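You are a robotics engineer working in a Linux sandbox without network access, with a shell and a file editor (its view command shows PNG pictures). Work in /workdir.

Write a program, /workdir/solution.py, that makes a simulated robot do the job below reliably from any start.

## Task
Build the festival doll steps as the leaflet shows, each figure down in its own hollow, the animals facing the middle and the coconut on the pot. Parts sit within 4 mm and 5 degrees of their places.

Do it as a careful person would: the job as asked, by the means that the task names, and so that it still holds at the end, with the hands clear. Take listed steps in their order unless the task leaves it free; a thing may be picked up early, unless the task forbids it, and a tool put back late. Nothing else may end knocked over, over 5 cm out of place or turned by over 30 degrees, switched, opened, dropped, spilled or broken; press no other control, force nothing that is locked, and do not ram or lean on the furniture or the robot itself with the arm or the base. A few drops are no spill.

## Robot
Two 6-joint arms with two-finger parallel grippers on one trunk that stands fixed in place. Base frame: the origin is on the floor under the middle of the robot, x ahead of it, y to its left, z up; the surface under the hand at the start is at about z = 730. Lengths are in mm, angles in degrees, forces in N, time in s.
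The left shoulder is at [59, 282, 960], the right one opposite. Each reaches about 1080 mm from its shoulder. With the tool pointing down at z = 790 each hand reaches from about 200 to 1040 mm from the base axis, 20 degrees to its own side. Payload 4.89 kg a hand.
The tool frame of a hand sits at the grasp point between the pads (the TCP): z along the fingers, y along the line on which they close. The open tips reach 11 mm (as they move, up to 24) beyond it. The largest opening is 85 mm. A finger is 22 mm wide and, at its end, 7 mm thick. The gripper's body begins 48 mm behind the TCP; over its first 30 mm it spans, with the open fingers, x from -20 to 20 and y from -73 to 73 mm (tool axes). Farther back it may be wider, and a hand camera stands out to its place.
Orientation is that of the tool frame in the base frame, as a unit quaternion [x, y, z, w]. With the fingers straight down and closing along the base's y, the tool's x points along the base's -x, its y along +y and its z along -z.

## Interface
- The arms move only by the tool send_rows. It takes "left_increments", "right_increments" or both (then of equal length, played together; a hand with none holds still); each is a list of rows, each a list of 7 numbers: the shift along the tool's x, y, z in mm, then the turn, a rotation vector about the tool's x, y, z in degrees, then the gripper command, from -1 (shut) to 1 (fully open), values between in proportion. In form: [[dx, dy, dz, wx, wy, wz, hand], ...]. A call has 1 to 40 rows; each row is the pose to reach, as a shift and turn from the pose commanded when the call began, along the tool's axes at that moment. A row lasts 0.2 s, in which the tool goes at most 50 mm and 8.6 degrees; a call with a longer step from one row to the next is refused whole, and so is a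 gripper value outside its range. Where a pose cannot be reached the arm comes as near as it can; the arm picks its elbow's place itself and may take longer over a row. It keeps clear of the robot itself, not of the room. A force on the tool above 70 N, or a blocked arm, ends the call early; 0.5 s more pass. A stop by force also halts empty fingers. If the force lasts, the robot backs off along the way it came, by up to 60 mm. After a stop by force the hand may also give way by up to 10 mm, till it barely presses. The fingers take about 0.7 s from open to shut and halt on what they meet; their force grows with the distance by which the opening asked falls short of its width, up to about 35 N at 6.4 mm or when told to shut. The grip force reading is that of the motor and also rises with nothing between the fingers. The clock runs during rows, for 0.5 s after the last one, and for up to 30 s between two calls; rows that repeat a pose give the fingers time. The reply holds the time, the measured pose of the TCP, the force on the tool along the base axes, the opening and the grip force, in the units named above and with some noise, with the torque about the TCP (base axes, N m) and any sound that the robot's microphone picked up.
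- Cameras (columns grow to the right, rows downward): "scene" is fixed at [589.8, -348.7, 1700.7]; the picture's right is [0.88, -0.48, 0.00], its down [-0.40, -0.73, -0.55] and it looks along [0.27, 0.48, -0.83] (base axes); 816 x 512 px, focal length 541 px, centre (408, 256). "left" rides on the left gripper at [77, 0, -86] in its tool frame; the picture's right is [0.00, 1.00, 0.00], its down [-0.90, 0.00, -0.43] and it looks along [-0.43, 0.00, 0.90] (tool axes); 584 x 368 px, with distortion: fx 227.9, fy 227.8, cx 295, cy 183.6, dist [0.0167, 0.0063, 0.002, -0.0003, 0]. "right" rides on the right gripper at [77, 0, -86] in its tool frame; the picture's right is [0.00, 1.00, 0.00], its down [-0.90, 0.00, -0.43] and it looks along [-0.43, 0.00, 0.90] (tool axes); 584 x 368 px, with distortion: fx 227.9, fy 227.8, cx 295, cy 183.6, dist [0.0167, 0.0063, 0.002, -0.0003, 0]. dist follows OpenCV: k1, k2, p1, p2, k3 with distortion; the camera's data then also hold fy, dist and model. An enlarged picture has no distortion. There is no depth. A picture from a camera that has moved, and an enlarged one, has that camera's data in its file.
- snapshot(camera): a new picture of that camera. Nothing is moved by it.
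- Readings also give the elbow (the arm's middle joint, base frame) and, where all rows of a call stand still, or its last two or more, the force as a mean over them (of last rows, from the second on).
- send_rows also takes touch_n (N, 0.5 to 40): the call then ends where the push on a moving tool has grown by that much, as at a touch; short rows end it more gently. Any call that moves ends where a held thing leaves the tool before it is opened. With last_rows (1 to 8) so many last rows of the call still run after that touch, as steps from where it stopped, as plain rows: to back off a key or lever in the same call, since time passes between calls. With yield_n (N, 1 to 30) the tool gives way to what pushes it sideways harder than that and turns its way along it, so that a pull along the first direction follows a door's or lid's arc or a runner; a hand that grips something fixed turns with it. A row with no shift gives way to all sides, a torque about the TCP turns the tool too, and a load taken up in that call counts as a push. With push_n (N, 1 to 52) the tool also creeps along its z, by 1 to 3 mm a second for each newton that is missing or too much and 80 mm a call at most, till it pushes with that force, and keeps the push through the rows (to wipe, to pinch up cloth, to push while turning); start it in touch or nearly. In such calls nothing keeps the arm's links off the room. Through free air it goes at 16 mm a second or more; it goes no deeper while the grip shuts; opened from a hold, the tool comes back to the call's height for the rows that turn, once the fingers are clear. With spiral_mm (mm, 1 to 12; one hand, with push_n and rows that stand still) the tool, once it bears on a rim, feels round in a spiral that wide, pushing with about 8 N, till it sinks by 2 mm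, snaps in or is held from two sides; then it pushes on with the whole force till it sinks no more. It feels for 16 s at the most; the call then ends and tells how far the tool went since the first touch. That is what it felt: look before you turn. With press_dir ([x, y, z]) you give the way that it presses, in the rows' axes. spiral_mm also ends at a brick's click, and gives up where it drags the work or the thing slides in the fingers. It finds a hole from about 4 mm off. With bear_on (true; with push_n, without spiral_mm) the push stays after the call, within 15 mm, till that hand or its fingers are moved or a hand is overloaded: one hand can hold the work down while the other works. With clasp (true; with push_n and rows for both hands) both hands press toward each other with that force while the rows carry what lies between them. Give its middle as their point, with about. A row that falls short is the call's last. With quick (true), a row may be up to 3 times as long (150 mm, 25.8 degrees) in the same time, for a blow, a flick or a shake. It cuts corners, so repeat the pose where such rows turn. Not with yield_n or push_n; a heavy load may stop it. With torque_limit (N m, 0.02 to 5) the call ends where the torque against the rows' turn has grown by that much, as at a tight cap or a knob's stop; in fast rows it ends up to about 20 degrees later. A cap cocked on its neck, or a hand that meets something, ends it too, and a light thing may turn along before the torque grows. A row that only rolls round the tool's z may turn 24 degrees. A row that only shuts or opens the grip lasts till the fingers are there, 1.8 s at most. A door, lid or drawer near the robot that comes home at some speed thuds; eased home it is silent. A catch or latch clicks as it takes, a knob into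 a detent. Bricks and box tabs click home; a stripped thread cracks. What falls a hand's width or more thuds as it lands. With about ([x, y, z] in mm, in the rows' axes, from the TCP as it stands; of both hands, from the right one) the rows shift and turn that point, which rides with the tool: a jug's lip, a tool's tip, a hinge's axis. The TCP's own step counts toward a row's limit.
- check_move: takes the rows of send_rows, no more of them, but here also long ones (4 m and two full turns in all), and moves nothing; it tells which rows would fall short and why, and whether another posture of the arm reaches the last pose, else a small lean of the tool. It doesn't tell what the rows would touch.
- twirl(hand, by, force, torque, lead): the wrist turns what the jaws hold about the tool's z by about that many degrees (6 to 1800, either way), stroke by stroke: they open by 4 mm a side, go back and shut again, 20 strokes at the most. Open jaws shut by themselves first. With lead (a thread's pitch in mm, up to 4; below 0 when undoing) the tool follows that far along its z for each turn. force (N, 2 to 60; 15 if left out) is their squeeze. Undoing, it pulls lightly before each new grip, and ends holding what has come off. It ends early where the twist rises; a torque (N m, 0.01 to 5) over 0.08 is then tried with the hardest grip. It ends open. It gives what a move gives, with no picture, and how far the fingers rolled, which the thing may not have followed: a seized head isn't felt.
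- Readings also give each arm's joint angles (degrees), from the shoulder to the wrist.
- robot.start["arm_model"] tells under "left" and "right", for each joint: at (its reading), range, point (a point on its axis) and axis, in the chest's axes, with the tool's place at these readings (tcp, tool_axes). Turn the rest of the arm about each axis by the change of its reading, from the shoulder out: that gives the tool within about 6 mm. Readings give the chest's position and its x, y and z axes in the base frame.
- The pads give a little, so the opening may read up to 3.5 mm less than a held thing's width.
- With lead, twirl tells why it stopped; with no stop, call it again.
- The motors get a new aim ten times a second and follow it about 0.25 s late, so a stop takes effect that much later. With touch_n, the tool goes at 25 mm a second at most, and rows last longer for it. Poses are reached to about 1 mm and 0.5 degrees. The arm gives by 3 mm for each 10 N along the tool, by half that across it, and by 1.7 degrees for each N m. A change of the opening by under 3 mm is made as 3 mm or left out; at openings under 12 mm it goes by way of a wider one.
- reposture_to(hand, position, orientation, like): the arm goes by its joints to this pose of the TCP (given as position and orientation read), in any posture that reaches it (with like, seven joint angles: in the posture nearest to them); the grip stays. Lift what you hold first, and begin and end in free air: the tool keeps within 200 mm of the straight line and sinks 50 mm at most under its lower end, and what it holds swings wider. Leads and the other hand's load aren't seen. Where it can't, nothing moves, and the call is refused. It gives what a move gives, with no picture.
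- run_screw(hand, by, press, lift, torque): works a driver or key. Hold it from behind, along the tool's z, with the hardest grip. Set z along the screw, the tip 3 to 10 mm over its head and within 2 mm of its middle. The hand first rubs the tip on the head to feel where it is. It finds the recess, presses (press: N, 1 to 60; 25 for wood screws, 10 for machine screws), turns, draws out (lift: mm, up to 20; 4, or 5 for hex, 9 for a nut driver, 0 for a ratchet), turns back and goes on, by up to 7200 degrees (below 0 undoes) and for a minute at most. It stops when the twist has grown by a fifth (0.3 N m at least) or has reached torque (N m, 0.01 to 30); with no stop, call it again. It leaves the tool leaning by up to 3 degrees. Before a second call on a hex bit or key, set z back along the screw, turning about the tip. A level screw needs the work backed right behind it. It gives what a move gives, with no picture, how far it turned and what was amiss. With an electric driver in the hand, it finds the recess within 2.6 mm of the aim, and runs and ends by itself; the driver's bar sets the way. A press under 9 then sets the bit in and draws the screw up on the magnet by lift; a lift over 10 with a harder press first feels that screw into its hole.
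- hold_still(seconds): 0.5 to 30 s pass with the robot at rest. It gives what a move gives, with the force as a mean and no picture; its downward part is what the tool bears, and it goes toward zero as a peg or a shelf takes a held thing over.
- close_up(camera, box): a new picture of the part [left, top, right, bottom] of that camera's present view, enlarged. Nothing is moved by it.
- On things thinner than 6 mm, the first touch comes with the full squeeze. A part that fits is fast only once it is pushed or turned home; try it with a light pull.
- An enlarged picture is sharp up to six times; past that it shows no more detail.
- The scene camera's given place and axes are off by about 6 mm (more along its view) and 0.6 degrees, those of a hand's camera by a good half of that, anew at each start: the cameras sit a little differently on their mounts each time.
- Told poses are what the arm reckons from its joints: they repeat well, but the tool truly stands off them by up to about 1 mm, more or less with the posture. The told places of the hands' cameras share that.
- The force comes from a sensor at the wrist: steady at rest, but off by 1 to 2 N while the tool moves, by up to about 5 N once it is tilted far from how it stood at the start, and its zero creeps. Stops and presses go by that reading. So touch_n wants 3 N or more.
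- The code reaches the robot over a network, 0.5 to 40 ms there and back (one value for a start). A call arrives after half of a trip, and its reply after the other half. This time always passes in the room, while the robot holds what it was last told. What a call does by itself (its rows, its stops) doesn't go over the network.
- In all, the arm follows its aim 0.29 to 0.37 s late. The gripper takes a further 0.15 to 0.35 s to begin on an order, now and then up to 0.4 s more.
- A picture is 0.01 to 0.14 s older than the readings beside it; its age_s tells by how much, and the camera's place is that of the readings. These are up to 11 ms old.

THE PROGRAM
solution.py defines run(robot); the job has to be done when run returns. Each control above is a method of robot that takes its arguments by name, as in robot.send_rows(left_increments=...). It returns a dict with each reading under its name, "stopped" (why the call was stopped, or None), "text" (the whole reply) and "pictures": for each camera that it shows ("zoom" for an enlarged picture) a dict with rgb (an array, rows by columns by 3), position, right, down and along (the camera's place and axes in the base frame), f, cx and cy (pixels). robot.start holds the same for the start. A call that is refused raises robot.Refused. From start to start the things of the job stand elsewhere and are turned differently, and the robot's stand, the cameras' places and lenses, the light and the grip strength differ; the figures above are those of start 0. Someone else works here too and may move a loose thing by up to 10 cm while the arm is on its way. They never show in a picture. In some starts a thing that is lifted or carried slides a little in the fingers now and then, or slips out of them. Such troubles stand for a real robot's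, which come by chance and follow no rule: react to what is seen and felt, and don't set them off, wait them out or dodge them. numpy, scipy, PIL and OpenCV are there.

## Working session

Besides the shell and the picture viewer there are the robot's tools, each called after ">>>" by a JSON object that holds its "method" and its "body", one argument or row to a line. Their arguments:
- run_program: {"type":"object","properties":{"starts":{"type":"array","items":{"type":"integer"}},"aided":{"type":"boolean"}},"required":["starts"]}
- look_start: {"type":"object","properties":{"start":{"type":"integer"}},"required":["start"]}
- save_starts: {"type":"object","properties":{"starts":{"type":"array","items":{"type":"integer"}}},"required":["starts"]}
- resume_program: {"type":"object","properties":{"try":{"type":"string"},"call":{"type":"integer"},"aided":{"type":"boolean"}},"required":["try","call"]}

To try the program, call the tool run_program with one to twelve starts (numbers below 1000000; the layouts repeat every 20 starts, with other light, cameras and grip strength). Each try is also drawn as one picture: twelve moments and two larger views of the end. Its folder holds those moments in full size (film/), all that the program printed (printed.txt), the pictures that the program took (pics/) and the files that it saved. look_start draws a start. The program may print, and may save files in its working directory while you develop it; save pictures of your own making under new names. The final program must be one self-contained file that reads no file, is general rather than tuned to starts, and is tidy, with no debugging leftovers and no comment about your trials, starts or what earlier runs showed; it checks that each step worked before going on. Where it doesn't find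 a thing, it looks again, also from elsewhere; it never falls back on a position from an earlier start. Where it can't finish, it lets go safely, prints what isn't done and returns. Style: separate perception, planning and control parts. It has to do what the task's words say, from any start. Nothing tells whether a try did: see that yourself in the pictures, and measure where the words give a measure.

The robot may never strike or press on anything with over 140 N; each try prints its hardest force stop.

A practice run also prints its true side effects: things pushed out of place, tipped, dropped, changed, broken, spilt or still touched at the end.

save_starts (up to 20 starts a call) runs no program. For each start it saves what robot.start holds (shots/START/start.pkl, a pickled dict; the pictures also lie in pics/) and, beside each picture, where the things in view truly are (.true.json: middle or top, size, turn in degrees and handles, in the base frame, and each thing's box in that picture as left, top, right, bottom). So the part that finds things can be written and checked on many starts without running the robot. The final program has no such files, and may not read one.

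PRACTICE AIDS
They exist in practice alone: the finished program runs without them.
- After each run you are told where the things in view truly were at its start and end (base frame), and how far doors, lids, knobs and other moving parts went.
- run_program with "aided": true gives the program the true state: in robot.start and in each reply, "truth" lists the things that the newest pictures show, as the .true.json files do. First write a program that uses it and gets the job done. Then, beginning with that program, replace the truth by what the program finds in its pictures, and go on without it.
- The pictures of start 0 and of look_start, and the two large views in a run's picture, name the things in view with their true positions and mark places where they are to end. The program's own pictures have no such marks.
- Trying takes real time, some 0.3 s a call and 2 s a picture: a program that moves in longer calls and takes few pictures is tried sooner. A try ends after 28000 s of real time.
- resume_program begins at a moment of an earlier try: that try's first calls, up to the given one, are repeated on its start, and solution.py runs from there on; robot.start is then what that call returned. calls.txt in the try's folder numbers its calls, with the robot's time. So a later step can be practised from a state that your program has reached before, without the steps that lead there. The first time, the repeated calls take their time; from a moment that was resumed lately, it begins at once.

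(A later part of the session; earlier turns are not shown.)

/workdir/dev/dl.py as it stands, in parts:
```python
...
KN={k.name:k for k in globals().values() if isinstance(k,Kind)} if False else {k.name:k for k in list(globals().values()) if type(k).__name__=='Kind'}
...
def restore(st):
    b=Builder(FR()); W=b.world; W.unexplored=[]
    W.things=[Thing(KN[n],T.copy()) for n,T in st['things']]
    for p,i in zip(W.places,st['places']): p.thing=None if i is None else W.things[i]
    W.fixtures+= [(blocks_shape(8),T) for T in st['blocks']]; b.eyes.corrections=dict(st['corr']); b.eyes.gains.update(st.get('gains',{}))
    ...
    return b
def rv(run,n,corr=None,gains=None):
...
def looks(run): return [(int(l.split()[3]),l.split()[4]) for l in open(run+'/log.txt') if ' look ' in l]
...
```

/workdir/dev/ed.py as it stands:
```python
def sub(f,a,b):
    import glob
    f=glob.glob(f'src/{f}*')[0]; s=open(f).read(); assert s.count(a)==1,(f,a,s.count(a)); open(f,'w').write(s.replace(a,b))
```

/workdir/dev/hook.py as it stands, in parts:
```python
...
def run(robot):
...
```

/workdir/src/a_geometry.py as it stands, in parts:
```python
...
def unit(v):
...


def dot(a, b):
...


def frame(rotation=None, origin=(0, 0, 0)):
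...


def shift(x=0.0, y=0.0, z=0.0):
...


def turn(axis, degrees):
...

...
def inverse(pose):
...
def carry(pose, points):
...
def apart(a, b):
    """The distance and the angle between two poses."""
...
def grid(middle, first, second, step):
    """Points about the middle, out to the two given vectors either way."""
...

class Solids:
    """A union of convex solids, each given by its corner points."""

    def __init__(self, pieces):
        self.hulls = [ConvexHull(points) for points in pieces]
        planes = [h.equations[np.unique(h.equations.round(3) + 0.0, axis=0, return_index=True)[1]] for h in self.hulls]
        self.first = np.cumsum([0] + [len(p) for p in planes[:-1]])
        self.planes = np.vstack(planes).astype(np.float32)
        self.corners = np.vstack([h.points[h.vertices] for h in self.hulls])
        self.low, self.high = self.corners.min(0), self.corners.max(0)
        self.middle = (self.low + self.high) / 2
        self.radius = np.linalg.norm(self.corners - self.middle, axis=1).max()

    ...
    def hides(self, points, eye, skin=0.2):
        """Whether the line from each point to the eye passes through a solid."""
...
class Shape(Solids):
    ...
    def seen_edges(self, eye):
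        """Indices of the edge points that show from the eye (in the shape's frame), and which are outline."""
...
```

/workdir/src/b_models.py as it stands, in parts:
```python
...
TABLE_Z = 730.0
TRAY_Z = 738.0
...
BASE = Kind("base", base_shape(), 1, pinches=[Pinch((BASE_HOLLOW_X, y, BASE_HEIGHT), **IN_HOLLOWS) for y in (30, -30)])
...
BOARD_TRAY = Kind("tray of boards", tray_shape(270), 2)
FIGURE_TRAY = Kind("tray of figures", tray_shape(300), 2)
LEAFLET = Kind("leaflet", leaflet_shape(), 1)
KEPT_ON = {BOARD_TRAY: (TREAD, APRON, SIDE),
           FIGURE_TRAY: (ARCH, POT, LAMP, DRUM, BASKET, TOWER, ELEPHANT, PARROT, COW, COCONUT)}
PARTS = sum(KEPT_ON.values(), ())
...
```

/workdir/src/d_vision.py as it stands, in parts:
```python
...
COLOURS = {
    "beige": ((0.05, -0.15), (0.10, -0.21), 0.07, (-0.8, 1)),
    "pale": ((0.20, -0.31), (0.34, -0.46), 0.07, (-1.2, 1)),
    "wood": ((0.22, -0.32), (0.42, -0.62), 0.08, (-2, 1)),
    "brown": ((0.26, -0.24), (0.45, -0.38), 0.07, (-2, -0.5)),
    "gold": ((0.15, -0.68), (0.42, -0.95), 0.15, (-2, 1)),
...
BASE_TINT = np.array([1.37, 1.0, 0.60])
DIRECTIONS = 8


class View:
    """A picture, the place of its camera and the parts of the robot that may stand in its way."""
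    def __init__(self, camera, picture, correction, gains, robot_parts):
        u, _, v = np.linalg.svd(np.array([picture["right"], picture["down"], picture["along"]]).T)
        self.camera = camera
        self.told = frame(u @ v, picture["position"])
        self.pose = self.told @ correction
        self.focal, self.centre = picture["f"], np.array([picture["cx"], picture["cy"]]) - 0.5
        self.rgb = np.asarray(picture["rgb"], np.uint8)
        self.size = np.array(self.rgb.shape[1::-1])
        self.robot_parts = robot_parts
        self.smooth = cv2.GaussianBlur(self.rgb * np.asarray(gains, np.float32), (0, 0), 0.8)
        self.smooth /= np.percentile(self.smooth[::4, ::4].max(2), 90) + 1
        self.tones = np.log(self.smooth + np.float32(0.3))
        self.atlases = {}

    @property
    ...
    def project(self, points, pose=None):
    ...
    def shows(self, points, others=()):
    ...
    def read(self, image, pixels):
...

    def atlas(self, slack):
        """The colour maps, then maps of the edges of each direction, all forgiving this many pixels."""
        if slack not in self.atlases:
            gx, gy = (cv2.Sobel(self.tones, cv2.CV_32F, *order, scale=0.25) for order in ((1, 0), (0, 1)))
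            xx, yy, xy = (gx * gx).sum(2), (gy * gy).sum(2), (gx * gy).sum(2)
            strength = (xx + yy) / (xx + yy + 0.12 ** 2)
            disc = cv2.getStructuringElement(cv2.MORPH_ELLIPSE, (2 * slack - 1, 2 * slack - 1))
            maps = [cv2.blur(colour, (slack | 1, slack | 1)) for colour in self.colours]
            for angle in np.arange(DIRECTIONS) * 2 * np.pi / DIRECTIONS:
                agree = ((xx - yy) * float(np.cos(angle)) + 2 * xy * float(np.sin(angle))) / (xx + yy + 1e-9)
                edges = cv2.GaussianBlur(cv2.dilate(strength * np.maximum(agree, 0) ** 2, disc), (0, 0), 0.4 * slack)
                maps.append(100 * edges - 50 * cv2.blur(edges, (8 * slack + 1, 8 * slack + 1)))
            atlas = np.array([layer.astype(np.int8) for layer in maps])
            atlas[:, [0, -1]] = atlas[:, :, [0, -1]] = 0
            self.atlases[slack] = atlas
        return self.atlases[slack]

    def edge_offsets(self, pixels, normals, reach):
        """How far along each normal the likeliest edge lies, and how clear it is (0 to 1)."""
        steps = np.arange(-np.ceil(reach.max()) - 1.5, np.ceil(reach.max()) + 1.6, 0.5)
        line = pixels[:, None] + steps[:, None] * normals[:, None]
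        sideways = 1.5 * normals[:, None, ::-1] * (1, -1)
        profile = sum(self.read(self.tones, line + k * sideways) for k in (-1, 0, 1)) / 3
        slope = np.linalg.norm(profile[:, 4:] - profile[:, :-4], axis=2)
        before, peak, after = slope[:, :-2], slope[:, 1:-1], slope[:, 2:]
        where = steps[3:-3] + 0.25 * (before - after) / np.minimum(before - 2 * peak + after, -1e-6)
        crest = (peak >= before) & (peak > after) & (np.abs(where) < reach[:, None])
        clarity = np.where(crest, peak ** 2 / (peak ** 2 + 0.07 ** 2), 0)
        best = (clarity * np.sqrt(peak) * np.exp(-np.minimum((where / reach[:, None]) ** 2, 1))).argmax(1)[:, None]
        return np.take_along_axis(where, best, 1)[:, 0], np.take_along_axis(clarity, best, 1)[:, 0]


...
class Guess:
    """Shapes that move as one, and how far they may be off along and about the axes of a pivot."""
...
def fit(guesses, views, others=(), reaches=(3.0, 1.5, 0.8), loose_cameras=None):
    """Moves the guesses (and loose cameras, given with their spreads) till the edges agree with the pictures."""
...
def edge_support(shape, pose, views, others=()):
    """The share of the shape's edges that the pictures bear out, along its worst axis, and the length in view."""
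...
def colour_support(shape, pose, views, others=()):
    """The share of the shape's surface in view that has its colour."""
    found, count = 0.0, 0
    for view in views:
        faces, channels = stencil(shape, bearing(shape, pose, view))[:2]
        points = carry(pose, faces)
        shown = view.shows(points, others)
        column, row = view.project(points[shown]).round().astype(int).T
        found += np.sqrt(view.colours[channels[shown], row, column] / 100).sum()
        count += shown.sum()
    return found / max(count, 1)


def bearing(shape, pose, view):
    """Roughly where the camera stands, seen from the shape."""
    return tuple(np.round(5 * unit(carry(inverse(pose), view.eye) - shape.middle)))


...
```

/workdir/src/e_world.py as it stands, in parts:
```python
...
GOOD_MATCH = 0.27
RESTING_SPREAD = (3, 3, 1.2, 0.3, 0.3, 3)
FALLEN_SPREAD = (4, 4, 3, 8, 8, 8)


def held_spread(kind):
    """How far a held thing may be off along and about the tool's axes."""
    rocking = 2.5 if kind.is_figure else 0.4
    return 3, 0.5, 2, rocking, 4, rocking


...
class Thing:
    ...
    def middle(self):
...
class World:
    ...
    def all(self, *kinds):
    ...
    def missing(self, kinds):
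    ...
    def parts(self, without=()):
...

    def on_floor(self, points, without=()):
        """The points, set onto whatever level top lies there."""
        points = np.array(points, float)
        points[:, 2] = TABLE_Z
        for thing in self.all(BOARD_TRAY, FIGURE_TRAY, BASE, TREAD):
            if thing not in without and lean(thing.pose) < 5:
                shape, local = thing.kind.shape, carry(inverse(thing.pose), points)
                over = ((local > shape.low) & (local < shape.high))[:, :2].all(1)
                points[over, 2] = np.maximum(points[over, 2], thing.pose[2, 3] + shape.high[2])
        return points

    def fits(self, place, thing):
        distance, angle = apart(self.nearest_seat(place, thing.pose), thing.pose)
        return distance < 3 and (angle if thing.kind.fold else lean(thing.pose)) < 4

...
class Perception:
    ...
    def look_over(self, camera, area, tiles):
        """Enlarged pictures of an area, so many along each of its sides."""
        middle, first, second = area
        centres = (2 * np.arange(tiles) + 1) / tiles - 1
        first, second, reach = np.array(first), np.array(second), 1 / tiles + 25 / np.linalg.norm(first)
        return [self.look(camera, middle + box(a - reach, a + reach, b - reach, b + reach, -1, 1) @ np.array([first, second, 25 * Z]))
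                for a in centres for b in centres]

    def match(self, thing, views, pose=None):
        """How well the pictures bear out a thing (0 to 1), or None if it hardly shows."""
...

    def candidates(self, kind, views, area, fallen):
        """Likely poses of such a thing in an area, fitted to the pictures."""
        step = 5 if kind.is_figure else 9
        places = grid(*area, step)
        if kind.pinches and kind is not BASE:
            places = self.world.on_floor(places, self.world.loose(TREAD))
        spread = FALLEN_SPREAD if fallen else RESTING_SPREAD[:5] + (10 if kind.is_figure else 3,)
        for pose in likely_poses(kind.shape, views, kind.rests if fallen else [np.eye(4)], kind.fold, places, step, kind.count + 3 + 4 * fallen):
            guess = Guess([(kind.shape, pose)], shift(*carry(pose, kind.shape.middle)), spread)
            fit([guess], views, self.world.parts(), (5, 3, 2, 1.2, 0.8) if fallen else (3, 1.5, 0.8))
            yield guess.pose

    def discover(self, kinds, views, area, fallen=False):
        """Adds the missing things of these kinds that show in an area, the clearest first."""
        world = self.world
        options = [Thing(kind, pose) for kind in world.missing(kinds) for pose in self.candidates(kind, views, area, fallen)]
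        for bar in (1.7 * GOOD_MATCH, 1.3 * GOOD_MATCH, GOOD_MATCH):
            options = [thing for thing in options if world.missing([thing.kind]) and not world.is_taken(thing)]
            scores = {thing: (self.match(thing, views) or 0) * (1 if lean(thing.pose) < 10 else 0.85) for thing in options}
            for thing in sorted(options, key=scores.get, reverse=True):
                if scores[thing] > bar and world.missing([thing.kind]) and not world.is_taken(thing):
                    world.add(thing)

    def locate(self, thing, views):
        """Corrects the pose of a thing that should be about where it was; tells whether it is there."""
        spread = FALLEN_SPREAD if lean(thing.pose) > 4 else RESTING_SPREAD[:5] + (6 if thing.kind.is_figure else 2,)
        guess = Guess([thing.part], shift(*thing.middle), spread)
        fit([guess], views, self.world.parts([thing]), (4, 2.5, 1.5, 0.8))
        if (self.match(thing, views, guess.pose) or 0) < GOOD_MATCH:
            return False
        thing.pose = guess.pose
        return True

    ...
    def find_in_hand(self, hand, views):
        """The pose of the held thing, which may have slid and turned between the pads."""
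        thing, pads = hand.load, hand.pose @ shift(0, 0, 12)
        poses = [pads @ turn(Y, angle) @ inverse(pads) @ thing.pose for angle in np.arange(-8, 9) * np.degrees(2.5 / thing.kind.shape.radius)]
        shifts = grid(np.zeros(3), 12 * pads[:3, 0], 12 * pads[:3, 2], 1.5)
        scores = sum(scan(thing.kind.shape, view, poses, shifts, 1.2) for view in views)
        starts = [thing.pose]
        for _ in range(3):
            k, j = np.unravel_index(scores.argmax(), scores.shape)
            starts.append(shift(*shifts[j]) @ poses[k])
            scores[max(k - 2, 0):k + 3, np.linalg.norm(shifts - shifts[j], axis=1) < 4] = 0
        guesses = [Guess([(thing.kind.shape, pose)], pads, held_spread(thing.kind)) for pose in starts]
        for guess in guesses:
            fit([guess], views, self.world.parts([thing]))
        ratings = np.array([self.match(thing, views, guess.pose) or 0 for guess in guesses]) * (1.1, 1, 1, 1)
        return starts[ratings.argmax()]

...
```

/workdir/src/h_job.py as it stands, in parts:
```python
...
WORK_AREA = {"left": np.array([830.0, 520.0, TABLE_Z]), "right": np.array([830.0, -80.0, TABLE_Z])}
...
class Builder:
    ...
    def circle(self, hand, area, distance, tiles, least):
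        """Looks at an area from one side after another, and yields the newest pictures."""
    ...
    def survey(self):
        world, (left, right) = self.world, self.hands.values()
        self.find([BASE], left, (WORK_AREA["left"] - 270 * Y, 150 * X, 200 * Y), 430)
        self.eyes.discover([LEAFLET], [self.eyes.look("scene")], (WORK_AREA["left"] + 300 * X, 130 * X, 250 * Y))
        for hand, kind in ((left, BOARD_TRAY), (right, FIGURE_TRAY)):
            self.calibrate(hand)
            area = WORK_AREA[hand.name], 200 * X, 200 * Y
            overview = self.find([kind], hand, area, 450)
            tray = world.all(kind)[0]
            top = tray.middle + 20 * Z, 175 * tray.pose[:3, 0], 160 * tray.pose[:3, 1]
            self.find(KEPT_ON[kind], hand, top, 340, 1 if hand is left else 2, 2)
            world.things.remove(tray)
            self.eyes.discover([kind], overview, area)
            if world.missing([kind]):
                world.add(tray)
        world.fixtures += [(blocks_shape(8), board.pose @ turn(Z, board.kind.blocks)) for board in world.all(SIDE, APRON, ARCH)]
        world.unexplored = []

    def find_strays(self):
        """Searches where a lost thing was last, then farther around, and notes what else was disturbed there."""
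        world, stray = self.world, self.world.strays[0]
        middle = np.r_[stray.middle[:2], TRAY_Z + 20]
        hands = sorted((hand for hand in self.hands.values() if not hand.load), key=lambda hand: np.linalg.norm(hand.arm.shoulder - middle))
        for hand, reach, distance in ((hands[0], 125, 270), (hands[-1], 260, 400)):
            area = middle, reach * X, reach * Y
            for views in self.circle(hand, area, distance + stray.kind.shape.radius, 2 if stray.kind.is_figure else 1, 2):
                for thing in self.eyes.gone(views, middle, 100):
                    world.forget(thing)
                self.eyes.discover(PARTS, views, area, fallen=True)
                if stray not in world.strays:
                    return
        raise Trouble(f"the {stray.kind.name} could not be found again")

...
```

View /workdir/view/a.png

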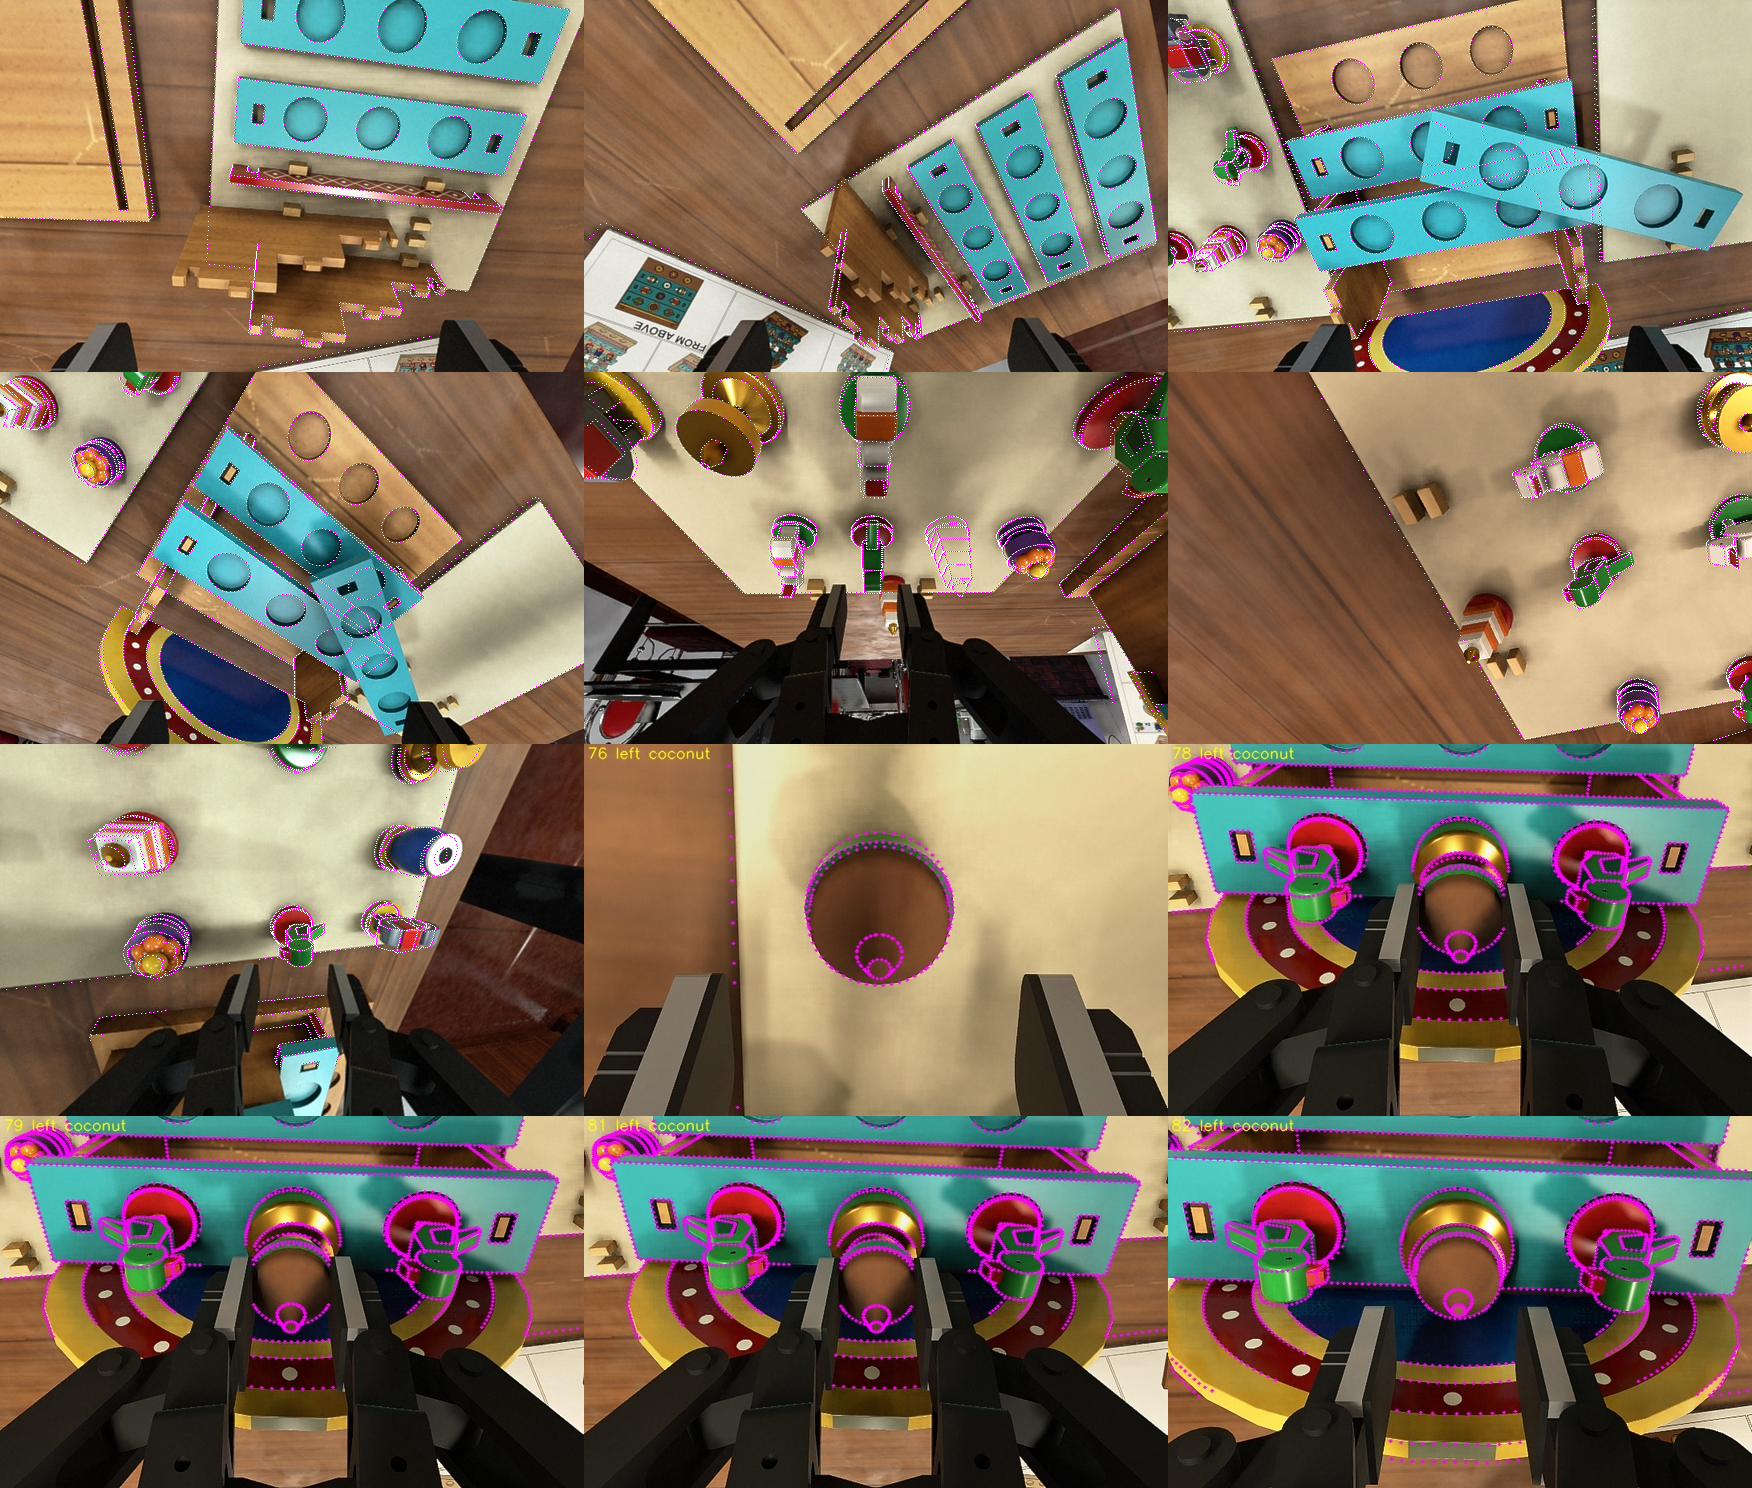

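```bash
cd /workdir; cat > dev/st.py <<'E'
import sys,glob,re
for r in sorted(glob.glob(f'runs/{sys.argv[1]}*'),key=lambda r:(r[:8],int(r.split('start')[1].split('_')[0]))):
    out=[]; place=''; n=0
    try: L=open(r+'/log.txt').read().split('\n')
    except Exception: continue
    for l in L:
        if 'FILL' in l: place=l.split('FILL ')[1].rsplit(' ',1)[0].replace('left ','L').replace('right ','R').replace(' ','_'); n=0
        if ' measure ' in l:
            h=[float(x) for x in re.search(r'held \[(.*?)\]',l)[1].split()]; d=sum(x*x for x in h[:3])**.5; a=sum(x*x for x in h[3:])**.5; n+=1
            if d>3 or a>3.5 or n>1: out.append(f'{place}:m{n}({d:.0f}mm {a:.0f}d)')
        if 'TROUBLE' in l: out.append(f'{place}:{l.split()[1]}:!'+l.split('TROUBLE ')[1].split(' ',1)[1].replace('the ','').replace(' ','_')[:34])
        if 'set_down' in l and 'TROUBLE' not in l: out.append(place+':SD')
        if 'hand_over' in l and 'TROUBLE' not in l: out.append(place+':HO')
        if 'STOPPED' in l and 'left the tool' not in l: out.append(place+':STOP '+l.split('STOPPED')[1][:60])
        if 'TEXT' in l: out.append('['+l.split('TEXT')[1].strip()[:30]+']')
        if 'MISSING' in l: out.append(l.split()[1]+':'+l.split('MISSING ')[1].replace("'",''))
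    print(r[5:],'@'+place,' '.join(out))
E
python3 dev/st.py 011; python3 dev/st.py 012; python3 dev/st.py 013; python3 dev/st.py 014; grep -c "close True" runs/01[1-4]*/log.txt | tr '\n' ' '; sed -n '/FILL basket/,$p' runs/014_start13/log.txt | grep -E "reach|close|measure|seated" | cut -c1-170
```

```text
011_start0 @Lside Lside:c41:!left_arm_has_no_free_way Lside:c41:!left_arm_has_no_free_way Lside:c41:!left_arm_has_no_free_way
011_start2 @low_tread Lside:m2(2mm 1d) Lside:STOP  stopped in row 7 (left hand): the force on the tool changed Lside:m3(1mm 0d) Lside:m4(1mm 1d) Rside:m2(2mm 1d) Rside:STOP  stopped in row 11 (left hand): the force on the tool change arch:HO apron:m1(3mm 2d) apron:STOP  stopped in row 16 (left hand): the force on the tool change apron:m2(0mm 0d) apron:STOP  stopped in row 17 (left hand): the force on the tool change apron:m3(1mm 0d) apron:STOP  stopped in row 16 (left hand): the force on the tool change apron:m4(1mm 0d) apron:STOP  stopped in row 16 (left hand): the force on the tool change apron:c141:!apron_does_not_go_into_its_place apron:m5(0mm 0d) apron:STOP  stopped in row 16 (left hand): the force on the tool change apron:m6(0mm 0d) apron:STOP  stopped in row 17 (left hand): the force on the tool change apron:m7(0mm 0d) apron:STOP  stopped in row 17 (left hand): the force on the tool change apron:m8(1mm 0d) apron:STOP  stopped in row 17 (left hand): the force on the tool change apron:c161:!apron_does_not_go_into_its_place apron:m9(1mm 0d) apron:STOP  stopped in row 17 (left hand): the force on the tool change apron:m10(3mm 0d) apron:STOP  stopped in row 24 (left hand): the force on the tool change
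011_start5 @ :c38:!not_found:_cow
011_start9 @Lside Lside:c53:!left_arm_has_no_free_way Lside:c53:!left_arm_has_no_free_way Lside:c53:!left_arm_has_no_free_way
012_start2 @ 
013_start0 @arch Lside:m2(2mm 1d)
013_start2 @ 
013_start5 @ 
013_start9 @ 
013_start13 @arch arch:HO arch:c70:!left_arm_has_no_free_way arch:HO arch:c70:!left_arm_has_no_free_way arch:HO arch:c70:!left_arm_has_no_free_way arch:HO arch:c70:!left_arm_has_no_free_way
013_start17 @top_tread c38:[elephant] c43:[elephant] arch:HO arch:m1(8mm 4d) apron:m1(4mm 1d) low_tread:c110:!tread_is_not_where_it_was
014_start0 @Lparrot Lside:m2(1mm 0d) Lside:m3(1mm 0d) apron:m1(4mm 2d) Lparrot:c167:!tower_is_not_where_it_was
014_start2 @Lparrot arch:HO apron:m1(3mm 1d) Lparrot:c156:!tower_is_not_where_it_was
014_start5 @Lside Lside:c45:!side_slipped_out_of_fingers
014_start13 @Rlamp Lside:m2(4mm 2d) Lside:m3(7mm 5d) apron:m1(3mm 1d) coconut:m1(6mm 2d) coconut:m2(2mm 0d) coconut:m3(4mm 1d) coconut:m4(10mm 1d) Lelephant:m1(3mm 3d)
014_start17 @top_tread arch:HO apron:m1(4mm 1d) top_tread:c136:!tread_slipped_out_of_fingers
runs/011_start0/log.txt:1 runs/011_start2/log.txt:5 runs/011_start5/log.txt:0 runs/011_start9/log.txt:2 runs/012_start2/log.txt:0 runs/013_start0/log.txt:2 runs/013_start13/log.txt:3 runs/013_start17/log.txt:7 runs/013_start2/log.txt:0 runs/013_start5/log.txt:0 runs/013_start9/log.txt:0 runs/014_start0/log.txt:9 runs/014_start13/log.txt:21 runs/014_start17/log.txt:8 runs/014_start2/log.txt:9 runs/014_start5/log.txt:1  643.2 c280  reach left basket (873 36 776 t1 a45) w 32
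 669.6 c286   close True w31.9/32.0 [0.3, -0.2, 1.1]
 682.4 c289   measure [1, 1] 0.49 0.42 held [0.8 0.5 0.3 0.8 -0.5 0.0] seat [0.2 0.1 -0.4 -0.2 -0.4 0.1] off [-8.6 0.9 18.3 1.1 -0.1 0.3]
 690.2 c293   seated basket True 0.48 seat [0.2 -0.2 0.0 0.2 0.3 0.1] off [-0.7 0.3 0.9 -0.0 -0.2 0.2] 
 690.2 c293  reach left lamp (704 -92 786 t0 a9) w 26
 703.5 c298   close True w25.6/26.0 [0.1, 0.4, 2.6]
 711.6 c301   measure [1, 1] 0.56 0.51 held [0.0 -0.6 -0.1 0.0 0.0 0.3] seat [-0.4 -0.4 0.5 -0.2 -1.0 -0.0] off [-8.6 0.4 17.6 0.1 1.0 0.3]
 719.2 c305   seated left lamp True 0.6 seat [-0.0 0.3 -0.1 -0.3 0.2 -0.0] off [0.4 -0.2 0.1 0.2 0.0 -0.2] 
 719.2 c305  reach left lamp (789 -148 786 t10 a1) w 26
 732.1 c310   close True w25.6/26.0 [0.3, 0.3, 0.6]
 737.9 c313   measure [1, 1] 0.61 0.38 held [0.3 0.5 -0.0 -0.0 0.1 0.5] seat [0.5 0.2 -1.5 0.2 -0.0 0.0] off [-8.4 1.5 19.1 -0.2 0.1 0.4]
 745.5 c317   seated right lamp True 0.56 seat [-0.2 -0.2 0.2 0.1 0.0 0.0] off [-0.2 0.1 0.3 -0.2 0.4 0.1] 
```

```bash
cd /workdir; cp -r src dev/src_014; cat > /tmp/e5.py <<'E'
exec(open('dev/ed.py').read())
s=open('src/d_vision.py').read()
i=s.index('    def atlas(self, slack):'); j=s.index('    def edge_offsets')
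s=s[:i]+'''    def discount(self, parts):
        """Marks the edges that known things explain, so that searches pass over them."""
        self.fresh, self.atlases = np.ones(self.rgb.shape[:2], np.uint8), {}
        for k, (shape, pose) in enumerate(parts):
            points = carry(pose, shape.edge_points[shape.seen_edges(carry(inverse(pose), self.eye))[0]])
            points = points[self.shows(points, parts[:k] + parts[k + 1:])]
            for (u, v), scale in zip(self.project(points), self.scale(points)):
                cv2.circle(self.fresh, (round(u), round(v)), round(1 + 0.6 * shape.spacing * scale), 0, -1)

    def atlas(self, slack):
        """The colour maps, then maps of the edges of each direction, all forgiving this many pixels."""
        if slack not in self.atlases:
            gx, gy = (cv2.Sobel(self.tones, cv2.CV_32F, *order, scale=0.25) for order in ((1, 0), (0, 1)))
            xx, yy, xy = (gx * gx).sum(2), (gy * gy).sum(2), (gx * gy).sum(2)
            strength = (xx + yy) / (xx + yy + 0.12 ** 2) * self.fresh
            disc = cv2.getStructuringElement(cv2.MORPH_ELLIPSE, (2 * slack - 1, 2 * slack - 1))
            maps = [cv2.blur(colour, (slack | 1, slack | 1)) for colour in self.colours]
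            for angle in np.arange(DIRECTIONS) * 2 * np.pi / DIRECTIONS:
                agree = ((xx - yy) * float(np.cos(angle)) + 2 * xy * float(np.sin(angle))) / (xx + yy + 1e-9)
                edges = cv2.GaussianBlur(cv2.dilate(strength * np.maximum(agree, 0) ** 2, disc), (0, 0), 0.4 * slack)
                maps.append(100 * edges - 50 * cv2.blur(edges, (8 * slack + 1, 8 * slack + 1)))
            stride = (slack + 1) // 2
            atlas = np.array([layer[::stride, ::stride].astype(np.int8) for layer in maps])
            atlas[:, [0, -1]] = atlas[:, :, [0, -1]] = 0
            self.atlases[slack] = atlas, stride
        return self.atlases[slack]

'''+s[j:]
s=s.replace("        self.atlases = {}\n","        self.fresh, self.atlases = 1, {}\n")
s=s.replace('''        faces, channels = stencil(shape, bearing(shape, pose, view))[:2]
        points = carry(pose, faces)
        shown = view.shows(points, others)
''','''        points, channels, _ = stencil(shape, int(sight_index(shape, carry(inverse(pose), view.eye))))
        points, channels = carry(pose, points[:FACES]), channels[:FACES]
        shown = view.shows(points, others)
''')
i=s.index('def bearing(')
s=s[:i]+'''def sight_index(shape, eyes):
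    """Which of the SIGHTS is nearest to each camera place, given in the shape's frame."""
    return ((eyes - shape.middle) @ SIGHTS.T).argmax(-1)


@functools.cache
def stencil(shape, index):
    """What to expect from one side: points on faces, just outside and on edges; the colours of the
    first two sorts, and the directions of the edges."""
    rng = np.random.default_rng(0)
    eye = shape.middle + SIGHTS[index] * (300 + shape.radius)
    channel = np.array([list(COLOURS).index(name) for name in shape.face_colours])
    facing = np.maximum(dot(shape.face_normals, unit(eye - shape.face_points)), 0) + 1e-6
    faces = rng.choice(len(facing), 2 * FACES, p=facing / facing.sum())
    faces = faces[np.argsort(shape.hides(shape.face_points[faces], eye), kind="stable")[:FACES]]
    edges, outline = shape.seen_edges(eye)
    sight = unit(eye - shape.edge_points[edges])
    sideways = np.cross(shape.edge_tangents[edges], sight)
    length = np.linalg.norm(sideways, axis=1)
    rim = rng.choice(len(edges), 2 * HALO, p=length * outline / np.sum(length * outline))
    outward = unit(sideways[rim]) * np.sign(dot(sideways[rim], shape.edge_normals[edges[rim]].sum(1)))[:, None]
    halo = shape.edge_points[edges[rim]] + (2.5 + 0.05 * shape.radius) * outward
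    halo = halo[np.argsort(shape.hides(halo - 100 * sight[rim], eye), kind="stable")[:HALO]]
    nearest = np.linalg.norm(np.cross(halo[:, None] - shape.face_points[faces], SIGHTS[index]), axis=2).argmin(1)
    telling = length[:, None] * (unit(sideways) ** 2 + 0.02)
    edges = edges[np.searchsorted(np.cumsum((telling / telling.sum(0)).mean(1)), (np.arange(EDGES) + 0.5) / EDGES)]
    return (np.vstack([shape.face_points[faces], halo, shape.edge_points[edges]]).astype(np.float32),
            np.r_[channel[faces], channel[faces][nearest]].astype(np.int32), shape.edge_tangents[edges].astype(np.float32))


def rate(shape, views, poses, slack):
    """Scores many poses of a shape at once, forgiving `slack` mm."""
    weights = np.repeat((0.5 / FACES, -0.3 / HALO, 1 / EDGES), (FACES, HALO, EDGES)).astype(np.float32) / 100
    middles = poses[:, :3, :3] @ shape.middle + poses[:, :3, 3]
    total, count = np.zeros((2, len(poses)))
    for view in views:
        pixels, scale = view.project(middles), view.scale(middles)
        share = np.clip(np.minimum(pixels, view.size - pixels).min(1) / np.minimum(shape.radius * scale, 80), 0, 1)
        inside = np.flatnonzero(share > 0.2)
        if not len(inside):
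            continue
        wanted = slack * np.median(scale[inside])
        atlas, stride = view.atlas(min((2, 3, 5, 8, 13), key=lambda size: abs(np.log(size / wanted))))
        height, width = atlas.shape[1:]
        focal, (u0, v0) = np.float32(view.focal / stride), np.float32(view.centre / stride + 0.5)
        for some in np.array_split(inside, len(inside) // 2000 + 1):
            local = (inverse(view.pose) @ poses[some]).astype(np.float32)
            rotation, origin = local[:, :3, :3], local[:, :3, 3:]
            sides, which = np.unique(sight_index(shape, -(origin * rotation).sum(1)), return_inverse=True)
            points, colours, tangents = (np.array(column)[which] for column in zip(*(stencil(shape, int(k)) for k in sides)))
            x, y, z = (rotation @ points.transpose(0, 2, 1) + origin).transpose(1, 0, 2)
            dx, dy, dz = (rotation @ tangents.transpose(0, 2, 1)).transpose(1, 0, 2)
            x, y = x / np.maximum(z, 1), y / np.maximum(z, 1)
            angle = np.arctan2(dx - x[:, -EDGES:] * dz, y[:, -EDGES:] * dz - dy)
            channel = np.c_[colours, len(COLOURS) + np.rint(angle * np.float32(DIRECTIONS / np.pi)).astype(np.int32) % DIRECTIONS]
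            column = np.clip(x * focal + u0, 0, width - 1).astype(np.int32)
            row = np.clip(y * focal + v0, 0, height - 1).astype(np.int32)
            total[some] += share[some] * (atlas.take((channel * height + row) * width + column) @ weights)
            count[some] += share[some]
    return total / np.maximum(count, 1)


def colour_evidence(shape, views, points):
    """How much the pictures show the shape's colours about each of the points."""
    names, shares = np.unique(shape.face_colours, return_counts=True)
    total, count = np.zeros((2, len(points)))
    for view in views:
        size = 2 * round(min(0.4 * shape.radius, 20) * np.median(view.scale(points))) + 1
        evidence = sum(np.sqrt(share * cv2.blur(view.colours[list(COLOURS).index(name)], (size, size)).astype(np.float32))
                       for name, share in zip(names, (shares / shares.sum()).tolist()))
        inside = view.shows(points)
        column, row = view.project(points[inside]).round().astype(int).T
        total[inside] += evidence[row, column]
        count[inside] += 1
    return total / np.maximum(count, 1)


def best_poses(shape, views, poses, slack, freedom, count, axes=np.eye(3)):
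    """Breeds the best few distinct poses from those given. `freedom` weighs shifts along and turns about the axes."""
    rng = np.random.default_rng(0)
    for fineness, kept in ((1, 30), (0.7, 14), (0.5, 7), (0.35, 4), (0.25, 2), (0.2, 1)):
        poses = poses[np.argsort(-rate(shape, views, poses, slack * fineness))[:600 * count]]
        marks = np.c_[poses[:, :3, :3] @ shape.middle + poses[:, :3, 3], (poses[:, :3, :3] * shape.extent).reshape(-1, 9)]
        alive, chosen = np.ones(len(poses), bool), []
        while alive.any() and len(chosen) < kept * count:
            chosen.append(alive.argmax())
            alive &= np.linalg.norm(marks - marks[chosen[-1]], axis=1) > 2.2 * slack
        poses = np.repeat(poses[chosen], 12 * np.count_nonzero(freedom), axis=0)
        steps = rng.normal(size=(len(poses), 6)) * freedom * rng.uniform(0.2, 0.9, (len(poses), 1)) * slack * fineness
        steps[::len(poses) // len(chosen)] = 0
        middles = poses[:, :3, :3] @ shape.middle + poses[:, :3, 3] + steps[:, :3] @ axes.T
        spins = np.einsum("nij,ni->nj", poses[:, :3, :3], steps[:, 3:] @ axes.T) / shape.gyration
        if np.count_nonzero(freedom[3:]) < 3:
            spins = np.einsum("nij,ni->nj", poses[:, :3, :3], steps[:, 3:] @ axes.T) / shape.gyration.max()
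        poses[:, :3, :3] = poses[:, :3, :3] @ Rotation.from_rotvec(spins).as_matrix()
        poses[:, :3, 3] = middles - poses[:, :3, :3] @ shape.middle
    return poses[::len(poses) // len(chosen)]
'''
s=s.replace('''DIRECTIONS = 8
''','''DIRECTIONS = 8
FACES, HALO, EDGES = 44, 20, 72
SIGHTS = spiral(160)
''')
s=s.replace('''        spins = np.einsum("nij,ni->nj", poses[:, :3, :3], steps[:, 3:] @ axes.T) / shape.gyration
        if np.count_nonzero(freedom[3:]) < 3:
            spins = np.einsum("nij,ni->nj", poses[:, :3, :3], steps[:, 3:] @ axes.T) / shape.gyration.max()
''','''        spins = np.einsum("nij,ni->nj", poses[:, :3, :3], steps[:, 3:] @ axes.T)
        spins /= np.linalg.norm(np.cross(unit(spins)[:, None], np.diag(shape.extent)), axis=(1, 2))[:, None] + 1e-9
''')
open('src/d_vision.py','w').write(s)
sub('a','''        self.radius = np''','''        self.extent = (self.high - self.low) / 2
        self.radius = np''')
sub('a','''class Solids:''','''def spiral(count):
    """Directions spread evenly over the sphere."""
    z, angle = (2 * np.arange(count) + 1) / count - 1, np.arange(count) * np.pi * (3 - np.sqrt(5))
    return np.c_[np.sqrt(1 - z * z) * np.cos(angle), np.sqrt(1 - z * z) * np.sin(angle), z]


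class Solids:''')
s=open('src/e_world.py').read()
i=s.index('    def on_floor('); j=s.index('    def fits(')
s=s[:i]+'''    def relief(self):
        """A function that gives the height of the known things under each of many points."""
        corner, cell, heights = np.array([300, -800]), 5, np.full((240, 380), TABLE_Z, np.float32)

        def cells(points):
            return tuple(np.moveaxis(np.clip((points[..., :2] - corner) / cell, 0, np.array(heights.shape) - 1).astype(int), -1, 0))

        for shape, pose in self.parts():
            points = carry(pose, np.vstack([shape.face_points, shape.edge_points]))
            np.maximum.at(heights, cells(points), points[:, 2])
        heights = cv2.morphologyEx(heights, cv2.MORPH_CLOSE, np.ones((3, 3)))
        return lambda points: heights[cells(points)]

'''+s[j:]
i=s.index('    def candidates('); j=s.index('    def discover(')
s=s[:i]+'''    def seeds(self, kind, views, area, fallen):
        """Many poses in which such a thing may lie in an area, mostly where its colours show."""
        shape, relief, rng = kind.shape, self.world.relief(), np.random.default_rng(len(views))
        places = grid(*area, 4)
        places[:, 2] = relief(places) if fallen else area[0][2]
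        evidence = colour_evidence(shape, views, places + min(shape.middle[2], 15 if fallen else np.inf) * Z) + 1e-3
        likelihood = (evidence / evidence.max()) ** (6 if kind.is_figure else 2)
        count = (8000 if kind.is_figure else 40000) * (6 if fallen else 1)
        places = places[rng.choice(len(places), count, p=likelihood / likelihood.sum())]
        rotations = Rotation.from_rotvec(rng.uniform(0, 2 * np.pi, (count, 1)) * Z)
        if fallen:
            tipping = rng.normal(size=(count, 3)) * rng.choice((0.01, 0.01, 0.1, 0.25, 1.0), (count, 1))
            rests = np.array(kind.rests)[rng.integers(len(kind.rests), size=count), :3, :3]
            rotations = rotations * Rotation.from_rotvec(tipping) * Rotation.from_matrix(rests)
        poses = np.tile(np.eye(4, dtype=np.float32), (count, 1, 1))
        poses[:, :3, :3] = rotations.as_matrix()
        poses[:, :3, 3] = places - poses[:, :3, :3] @ shape.middle * (1, 1, 0)
        if fallen:
            probes = np.vstack([points[rng.choice(len(points), 24)] for points in (shape.corners, shape.face_points)]).astype(np.float32)
            for some in np.array_split(poses, count // 4000):
                points = probes @ some[:, :3, :3].transpose(0, 2, 1) + some[:, None, :3, 3]
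                sunk = np.sort(relief(points) - points[..., 2], axis=1)
                some[:, 2, 3] += sunk[np.arange(len(some)), rng.choice((-1, -1, -3, -8), len(some))]
        return poses

    def candidates(self, kind, views, area, fallen):
        """Likely poses of such a thing in an area, fitted to the pictures."""
        shape, seeds = kind.shape, self.seeds(kind, views, area, fallen)
        freedom, spread = ((1, 1, 1, 1, 1, 1), FALLEN_SPREAD) if fallen else ((1, 1, 0, 0, 0, 1), resting_spread(kind))
        for pose in best_poses(shape, views, seeds, 4 if kind.is_figure else 7, freedom, 10 if fallen else kind.count + 3):
            guess = Guess([(shape, pose.astype(float))], shift(*carry(pose, shape.middle)), spread)
            fit([guess], views, self.world.parts())
            yield guess.pose

'''+s[j:]
s=s.replace('''        world = self.world
        options = [Thing''','''        world = self.world
        for view in views:
            view.discount(world.parts())
        options = [Thing''')
s=s.replace('''RESTING_SPREAD = (3, 3, 1.2, 0.3, 0.3, 3)
FALLEN_SPREAD = (4, 4, 3, 8, 8, 8)

''','''FALLEN_SPREAD = (4, 4, 3, 8, 8, 8)


def resting_spread(kind):
    """How far a thing that stands upright may be off along and about the base's axes."""
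    return 3, 3, 1.2, 0.3, 0.3, 8 if kind.is_figure else 2

''')
s=s.replace("else RESTING_SPREAD[:5] + (6 if thing.kind.is_figure else 2,)","else resting_spread(thing.kind)")
i=s.index('        poses = [pads @ turn(Y, angle)'); j=s.index('        guesses = [Guess([(thing.kind.shape, pose)], pads')
s=s[:i]+'''        angles = np.arange(-8, 9) * np.degrees(2.5 / thing.kind.shape.radius)
        slides = np.array([pads @ shift(*move) for move in grid(np.zeros(3), 12 * X, 12 * Z, 2)])
        seeds = np.vstack([slides @ turn(Y, angle) @ inverse(pads) @ thing.pose for angle in angles])
        starts = [thing.pose, *best_poses(thing.kind.shape, views, seeds, 2, (1, 0, 1, 0, 1, 0), 3, pads[:3, :3])]
'''+s[j:]
s=s.replace('''        ratings = np.array([self.match(thing, views, guess.pose) or 0 for guess in guesses]) * (1.1, 1, 1, 1)
        return starts[ratings.argmax()]''','''        ratings = [(self.match(thing, views, guess.pose) or 0) / (1 + sum(apart(guess.pose, thing.pose)) / 50) for guess in guesses]
        return starts[np.argmax(ratings)]''')
open('src/e_world.py','w').write(s)
sub('h','''top = tray.middle + 20 * Z,''','''top = np.r_[tray.middle[:2], TRAY_Z],''')
sub('e','''@ np.array([first, second, 25 * Z]))''','''@ np.array([first, second, 25 * Z]) + 20 * Z)''')
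sub('h','''np.r_[stray.middle[:2], TRAY_Z + 20]''','''np.r_[stray.middle[:2], TRAY_Z]''')
E
python3 /tmp/e5.py; cat > dev/t26.py <<'E'
exec(open('dev/dl.py').read())
import resource
def redo(r):
    L=looks(r); log=open(r+'/log.txt').read().split('\n'); sc=[n for n,c in L if c=='scene'][0]
    ref=[Thing(KN[n],T) for n,T in rv(r,23).state['things']]; out=[]; T0=time.time()
    def step(kinds,ns,area):
        b=restore(rv(r,ns[-1]).state); W,E=b.world,b.eyes; W.things=[t for t in W.things if t.kind not in kinds]; n0=len(W.things); t0=time.time()
        vs=[rv(r,n) for n in ns]; E.discover(kinds,vs,area); o=[]
        for t in W.things[n0:]:
            d,a=min((apart(t.pose,x.pose@s) for x in ref if x.kind is t.kind for s in t.kind.spins),key=sum)
            m=E.match(t,vs)
            if d>2.5 or (a>4 and t.kind.fold) or m<.4: o.append(f'{t.kind.name[:6]}({d:.0f}mm {a:.0f}d m{m:.2f})')
        out.append(f'{kinds[0].name[:4]}:{time.time()-t0:.0f}s '+' '.join(o)+''.join(' !'+k.name for k in W.missing(kinds)))
    step([BASE],[1],(WORK_AREA["left"] - 270 * Y, 150 * X, 200 * Y)); step([LEAFLET],[2],(WORK_AREA["left"] + 300 * X, 130 * X, 250 * Y))
    for k,n,ns,h in((BOARD_TRAY,7,[8,9],'left'),(FIGURE_TRAY,14,range(15,23),'right')):
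        step([k],[n],(WORK_AREA[h],200*X,200*Y)); tray=[t for t in ref if t.kind is k][0]
        step(KEPT_ON[k],ns,(np.r_[tray.middle[:2],TRAY_Z],175*tray.pose[:3,0],160*tray.pose[:3,1]))
    print(r[5:],' | '.join(out),resource.getrusage(0).ru_maxrss//1000,'MB',flush=True)
for r in sys.argv[1:]: redo(r)
E
python3 dev/t26.py runs/014*
```

```text
014_start0 base:2s base(4mm 0d m0.73) | leaf:2s leafle(5mm 2d m0.65) | tray:2s tray o(56mm 1d m0.40) | trea:8s  | tray:2s  | arch:40s elepha(1mm 0d m0.34) 301 MB
014_start13 base:1s base(4mm 0d m0.68) | leaf:1s  | tray:1s  | trea:6s  | tray:1s  | arch:34s  !lamp 312 MB
014_start17 base:1s  | leaf:1s  | tray:1s tray o(0mm 0d m0.39) | trea:5s  | tray:1s  | arch:29s  312 MB
014_start2 base:1s base(5mm 0d m0.67) | leaf:1s  | tray:1s  | trea:5s  | tray:1s  | arch:31s elepha(0mm 0d m0.39) !lamp 312 MB
014_start5 base:1s base(4mm 1d m0.84) | leaf:1s  | tray:1s  | trea:6s  | tray:1s tray o(21mm 90d m0.50) | arch:36s tower(1mm 0d m0.40) elepha(0mm 0d m0.36) elepha(1mm 1d m0.30) 315 MB
```

```bash
cd /workdir; cat > /tmp/e6.py <<'E'
exec(open('dev/ed.py').read())
sub('d','''def best_poses(shape, views, poses, slack, freedom, count, axes=np.eye(3)):''','''def best_poses(kind, views, poses, slack, freedom, count, axes=np.eye(3)):''')
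sub('d','''    rng = np.random.default_rng(0)
    for fineness''','''    shape, rng = kind.shape, np.random.default_rng(0)
    for fineness''')
sub('d','''        marks = np.c_[poses[:, :3, :3] @ shape.middle + poses[:, :3, 3], (poses[:, :3, :3] * shape.extent).reshape(-1, 9)]
''','''        sideways = poses[:, :3, 1] * {1: 1, 2: np.sign(poses[:, :3, 1] @ (0.6, 0.8, 0))[:, None]}.get(kind.fold, 0)
        marks = np.c_[poses[:, :3, :3] @ shape.middle + poses[:, :3, 3], 0.7 * shape.radius * sideways, 25 * poses[:, :3, 2]]
''')
sub('e','best_poses(shape, views, seeds, 4','best_poses(kind, views, seeds, 4')
sub('e','best_poses(thing.kind.shape, views','best_poses(thing.kind, views')
E
python3 /tmp/e6.py; cat > dev/t27.py <<'E'
exec(open('dev/dl.py').read())
for r in sorted(glob.glob('runs/014*')):
  for k,n,h in ((BOARD_TRAY,7,'left'),(FIGURE_TRAY,14,'right')):
    v=[rv(r,n)]; b=restore(v[0].state); E=b.eyes; ref=[T for a,T in rv(r,23).state['things'] if a==k.name][0]; v[0].discount(b.world.parts())
    print(r[5:],' | '.join('%.0f %.0f e%.2f c%.2f r%.2f'%(*min((apart(T,ref@s) for s in k.spins),key=sum),edge_support(k.shape,T,v,b.world.parts())[0],colour_support(k.shape,T,v),rate(k.shape,v,T[None],2)[0]) for T in E.candidates(k,v,(WORK_AREA[h],200*X,200*Y),False)))
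import cProfile,pstats
r='runs/014_start13'; b=restore(rv(r,22).state); vs=[rv(r,n) for n in range(15,23)]; tray=b.world.all(FIGURE_TRAY)[0]
cProfile.run('b.eyes.discover(KEPT_ON[FIGURE_TRAY],vs,(np.r_[tray.middle[:2],TRAY_Z],175*tray.pose[:3,0],160*tray.pose[:3,1]))','/tmp/p')
print(b.world.missing(PARTS)); pstats.Stats('/tmp/p').sort_stats('cumtime').print_stats(18)
E
python3 dev/t27.py | cut -c1-170 | grep -v '^$'
```

```text
014_start0 0 0 e0.71 c0.30 r0.69 | 56 1 e0.72 c0.31 r0.63 | 80 0 e0.65 c0.36 r0.57 | 35 0 e0.31 c0.35 r0.52
014_start0 0 0 e0.63 c0.73 r0.87 | 22 90 e0.53 c0.74 r0.75 | 22 90 e0.53 c0.69 r0.72 | 27 0 e0.29 c0.65 r0.64
014_start13 0 0 e0.78 c0.26 r0.73 | 24 0 e0.41 c0.41 r0.63 | 56 0 e0.72 c0.21 r0.63 | 132 0 e0.46 c0.33 r0.58
014_start13 0 0 e0.63 c0.76 r0.88 | 22 90 e0.59 c0.75 r0.78 | 27 0 e0.39 c0.74 r0.74 | 22 90 e0.48 c0.55 r0.71
014_start17 0 0 e0.69 c0.25 r0.70 | 56 0 e0.60 c0.31 r0.63 | 80 0 e0.66 c0.37 r0.60 | 41 0 e0.27 c0.34 r0.56
014_start17 0 0 e0.59 c0.75 r0.83 | 22 90 e0.58 c0.66 r0.76 | 27 0 e0.42 c0.67 r0.72 | 22 90 e0.40 c0.67 r0.71
014_start2 0 0 e0.77 c0.25 r0.69 | 29 0 e0.53 c0.41 r0.65 | 56 1 e0.67 c0.19 r0.60 | 81 0 e0.50 c0.36 r0.56
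014_start2 0 0 e0.65 c0.73 r0.84 | 22 90 e0.51 c0.71 r0.73 | 22 90 e0.47 c0.67 r0.71 | 27 0 e0.38 c0.70 r0.68
014_start5 0 0 e0.77 c0.26 r0.72 | 56 0 e0.68 c0.20 r0.60 | 24 0 e0.19 c0.42 r0.57 | 38 0 e0.18 c0.39 r0.52
014_start5 0 0 e0.54 c0.82 r0.87 | 21 90 e0.47 c0.67 r0.74 | 27 0 e0.40 c0.76 r0.74 | 20 90 e0.32 c0.75 r0.72
[]
Mon Dec 28 10:45:37 2026    /tmp/p
         5258876 function calls (5258788 primitive calls) in 34.943 seconds
   Ordered by: cumulative time
   List reduced from 257 to 18 due to restriction <18>
   ncalls  tottime  percall  cumtime  percall filename:lineno(function)
        1    0.000    0.000   34.986   34.986 {built-in method builtins.exec}
        1    0.000    0.000   34.986   34.986 <string>:1(<module>)
        1    0.001    0.001   34.985   34.985 src/e_world.py:218(discover)
       54    0.003    0.000   30.066    0.557 src/e_world.py:209(candidates)
       10    0.233    0.023   16.283    1.628 src/d_vision.py:317(best_poses)
       60    5.790    0.096   15.755    0.263 src/d_vision.py:270(rate)
     1448    0.253    0.000   11.898    0.008 src/d_vision.py:154(edges_in_view)
       44    0.386    0.009   11.496    0.261 src/d_vision.py:175(fit)
    28979    3.620    0.000   11.428    0.000 src/a_geometry.py:155(hides)
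     2000    0.628    0.000    9.281    0.005 src/d_vision.py:67(shows)
       49    0.001    0.000    4.392    0.090 src/e_world.py:164(match)
     1985    0.273    0.000    4.360    0.002 src/a_geometry.py:228(seen_edges)
      457    1.032    0.002    3.612    0.008 src/d_vision.py:245(stencil)
      463    0.881    0.002    3.568    0.008 src/d_vision.py:101(atlas)
       49    0.021    0.000    3.082    0.063 src/d_vision.py:212(edge_support)
   126694    2.422    0.000    2.422    0.000 {method 'reduce' of 'numpy.ufunc' objects}
       10    0.059    0.006    2.277    0.228 src/e_world.py:184(seeds)
```

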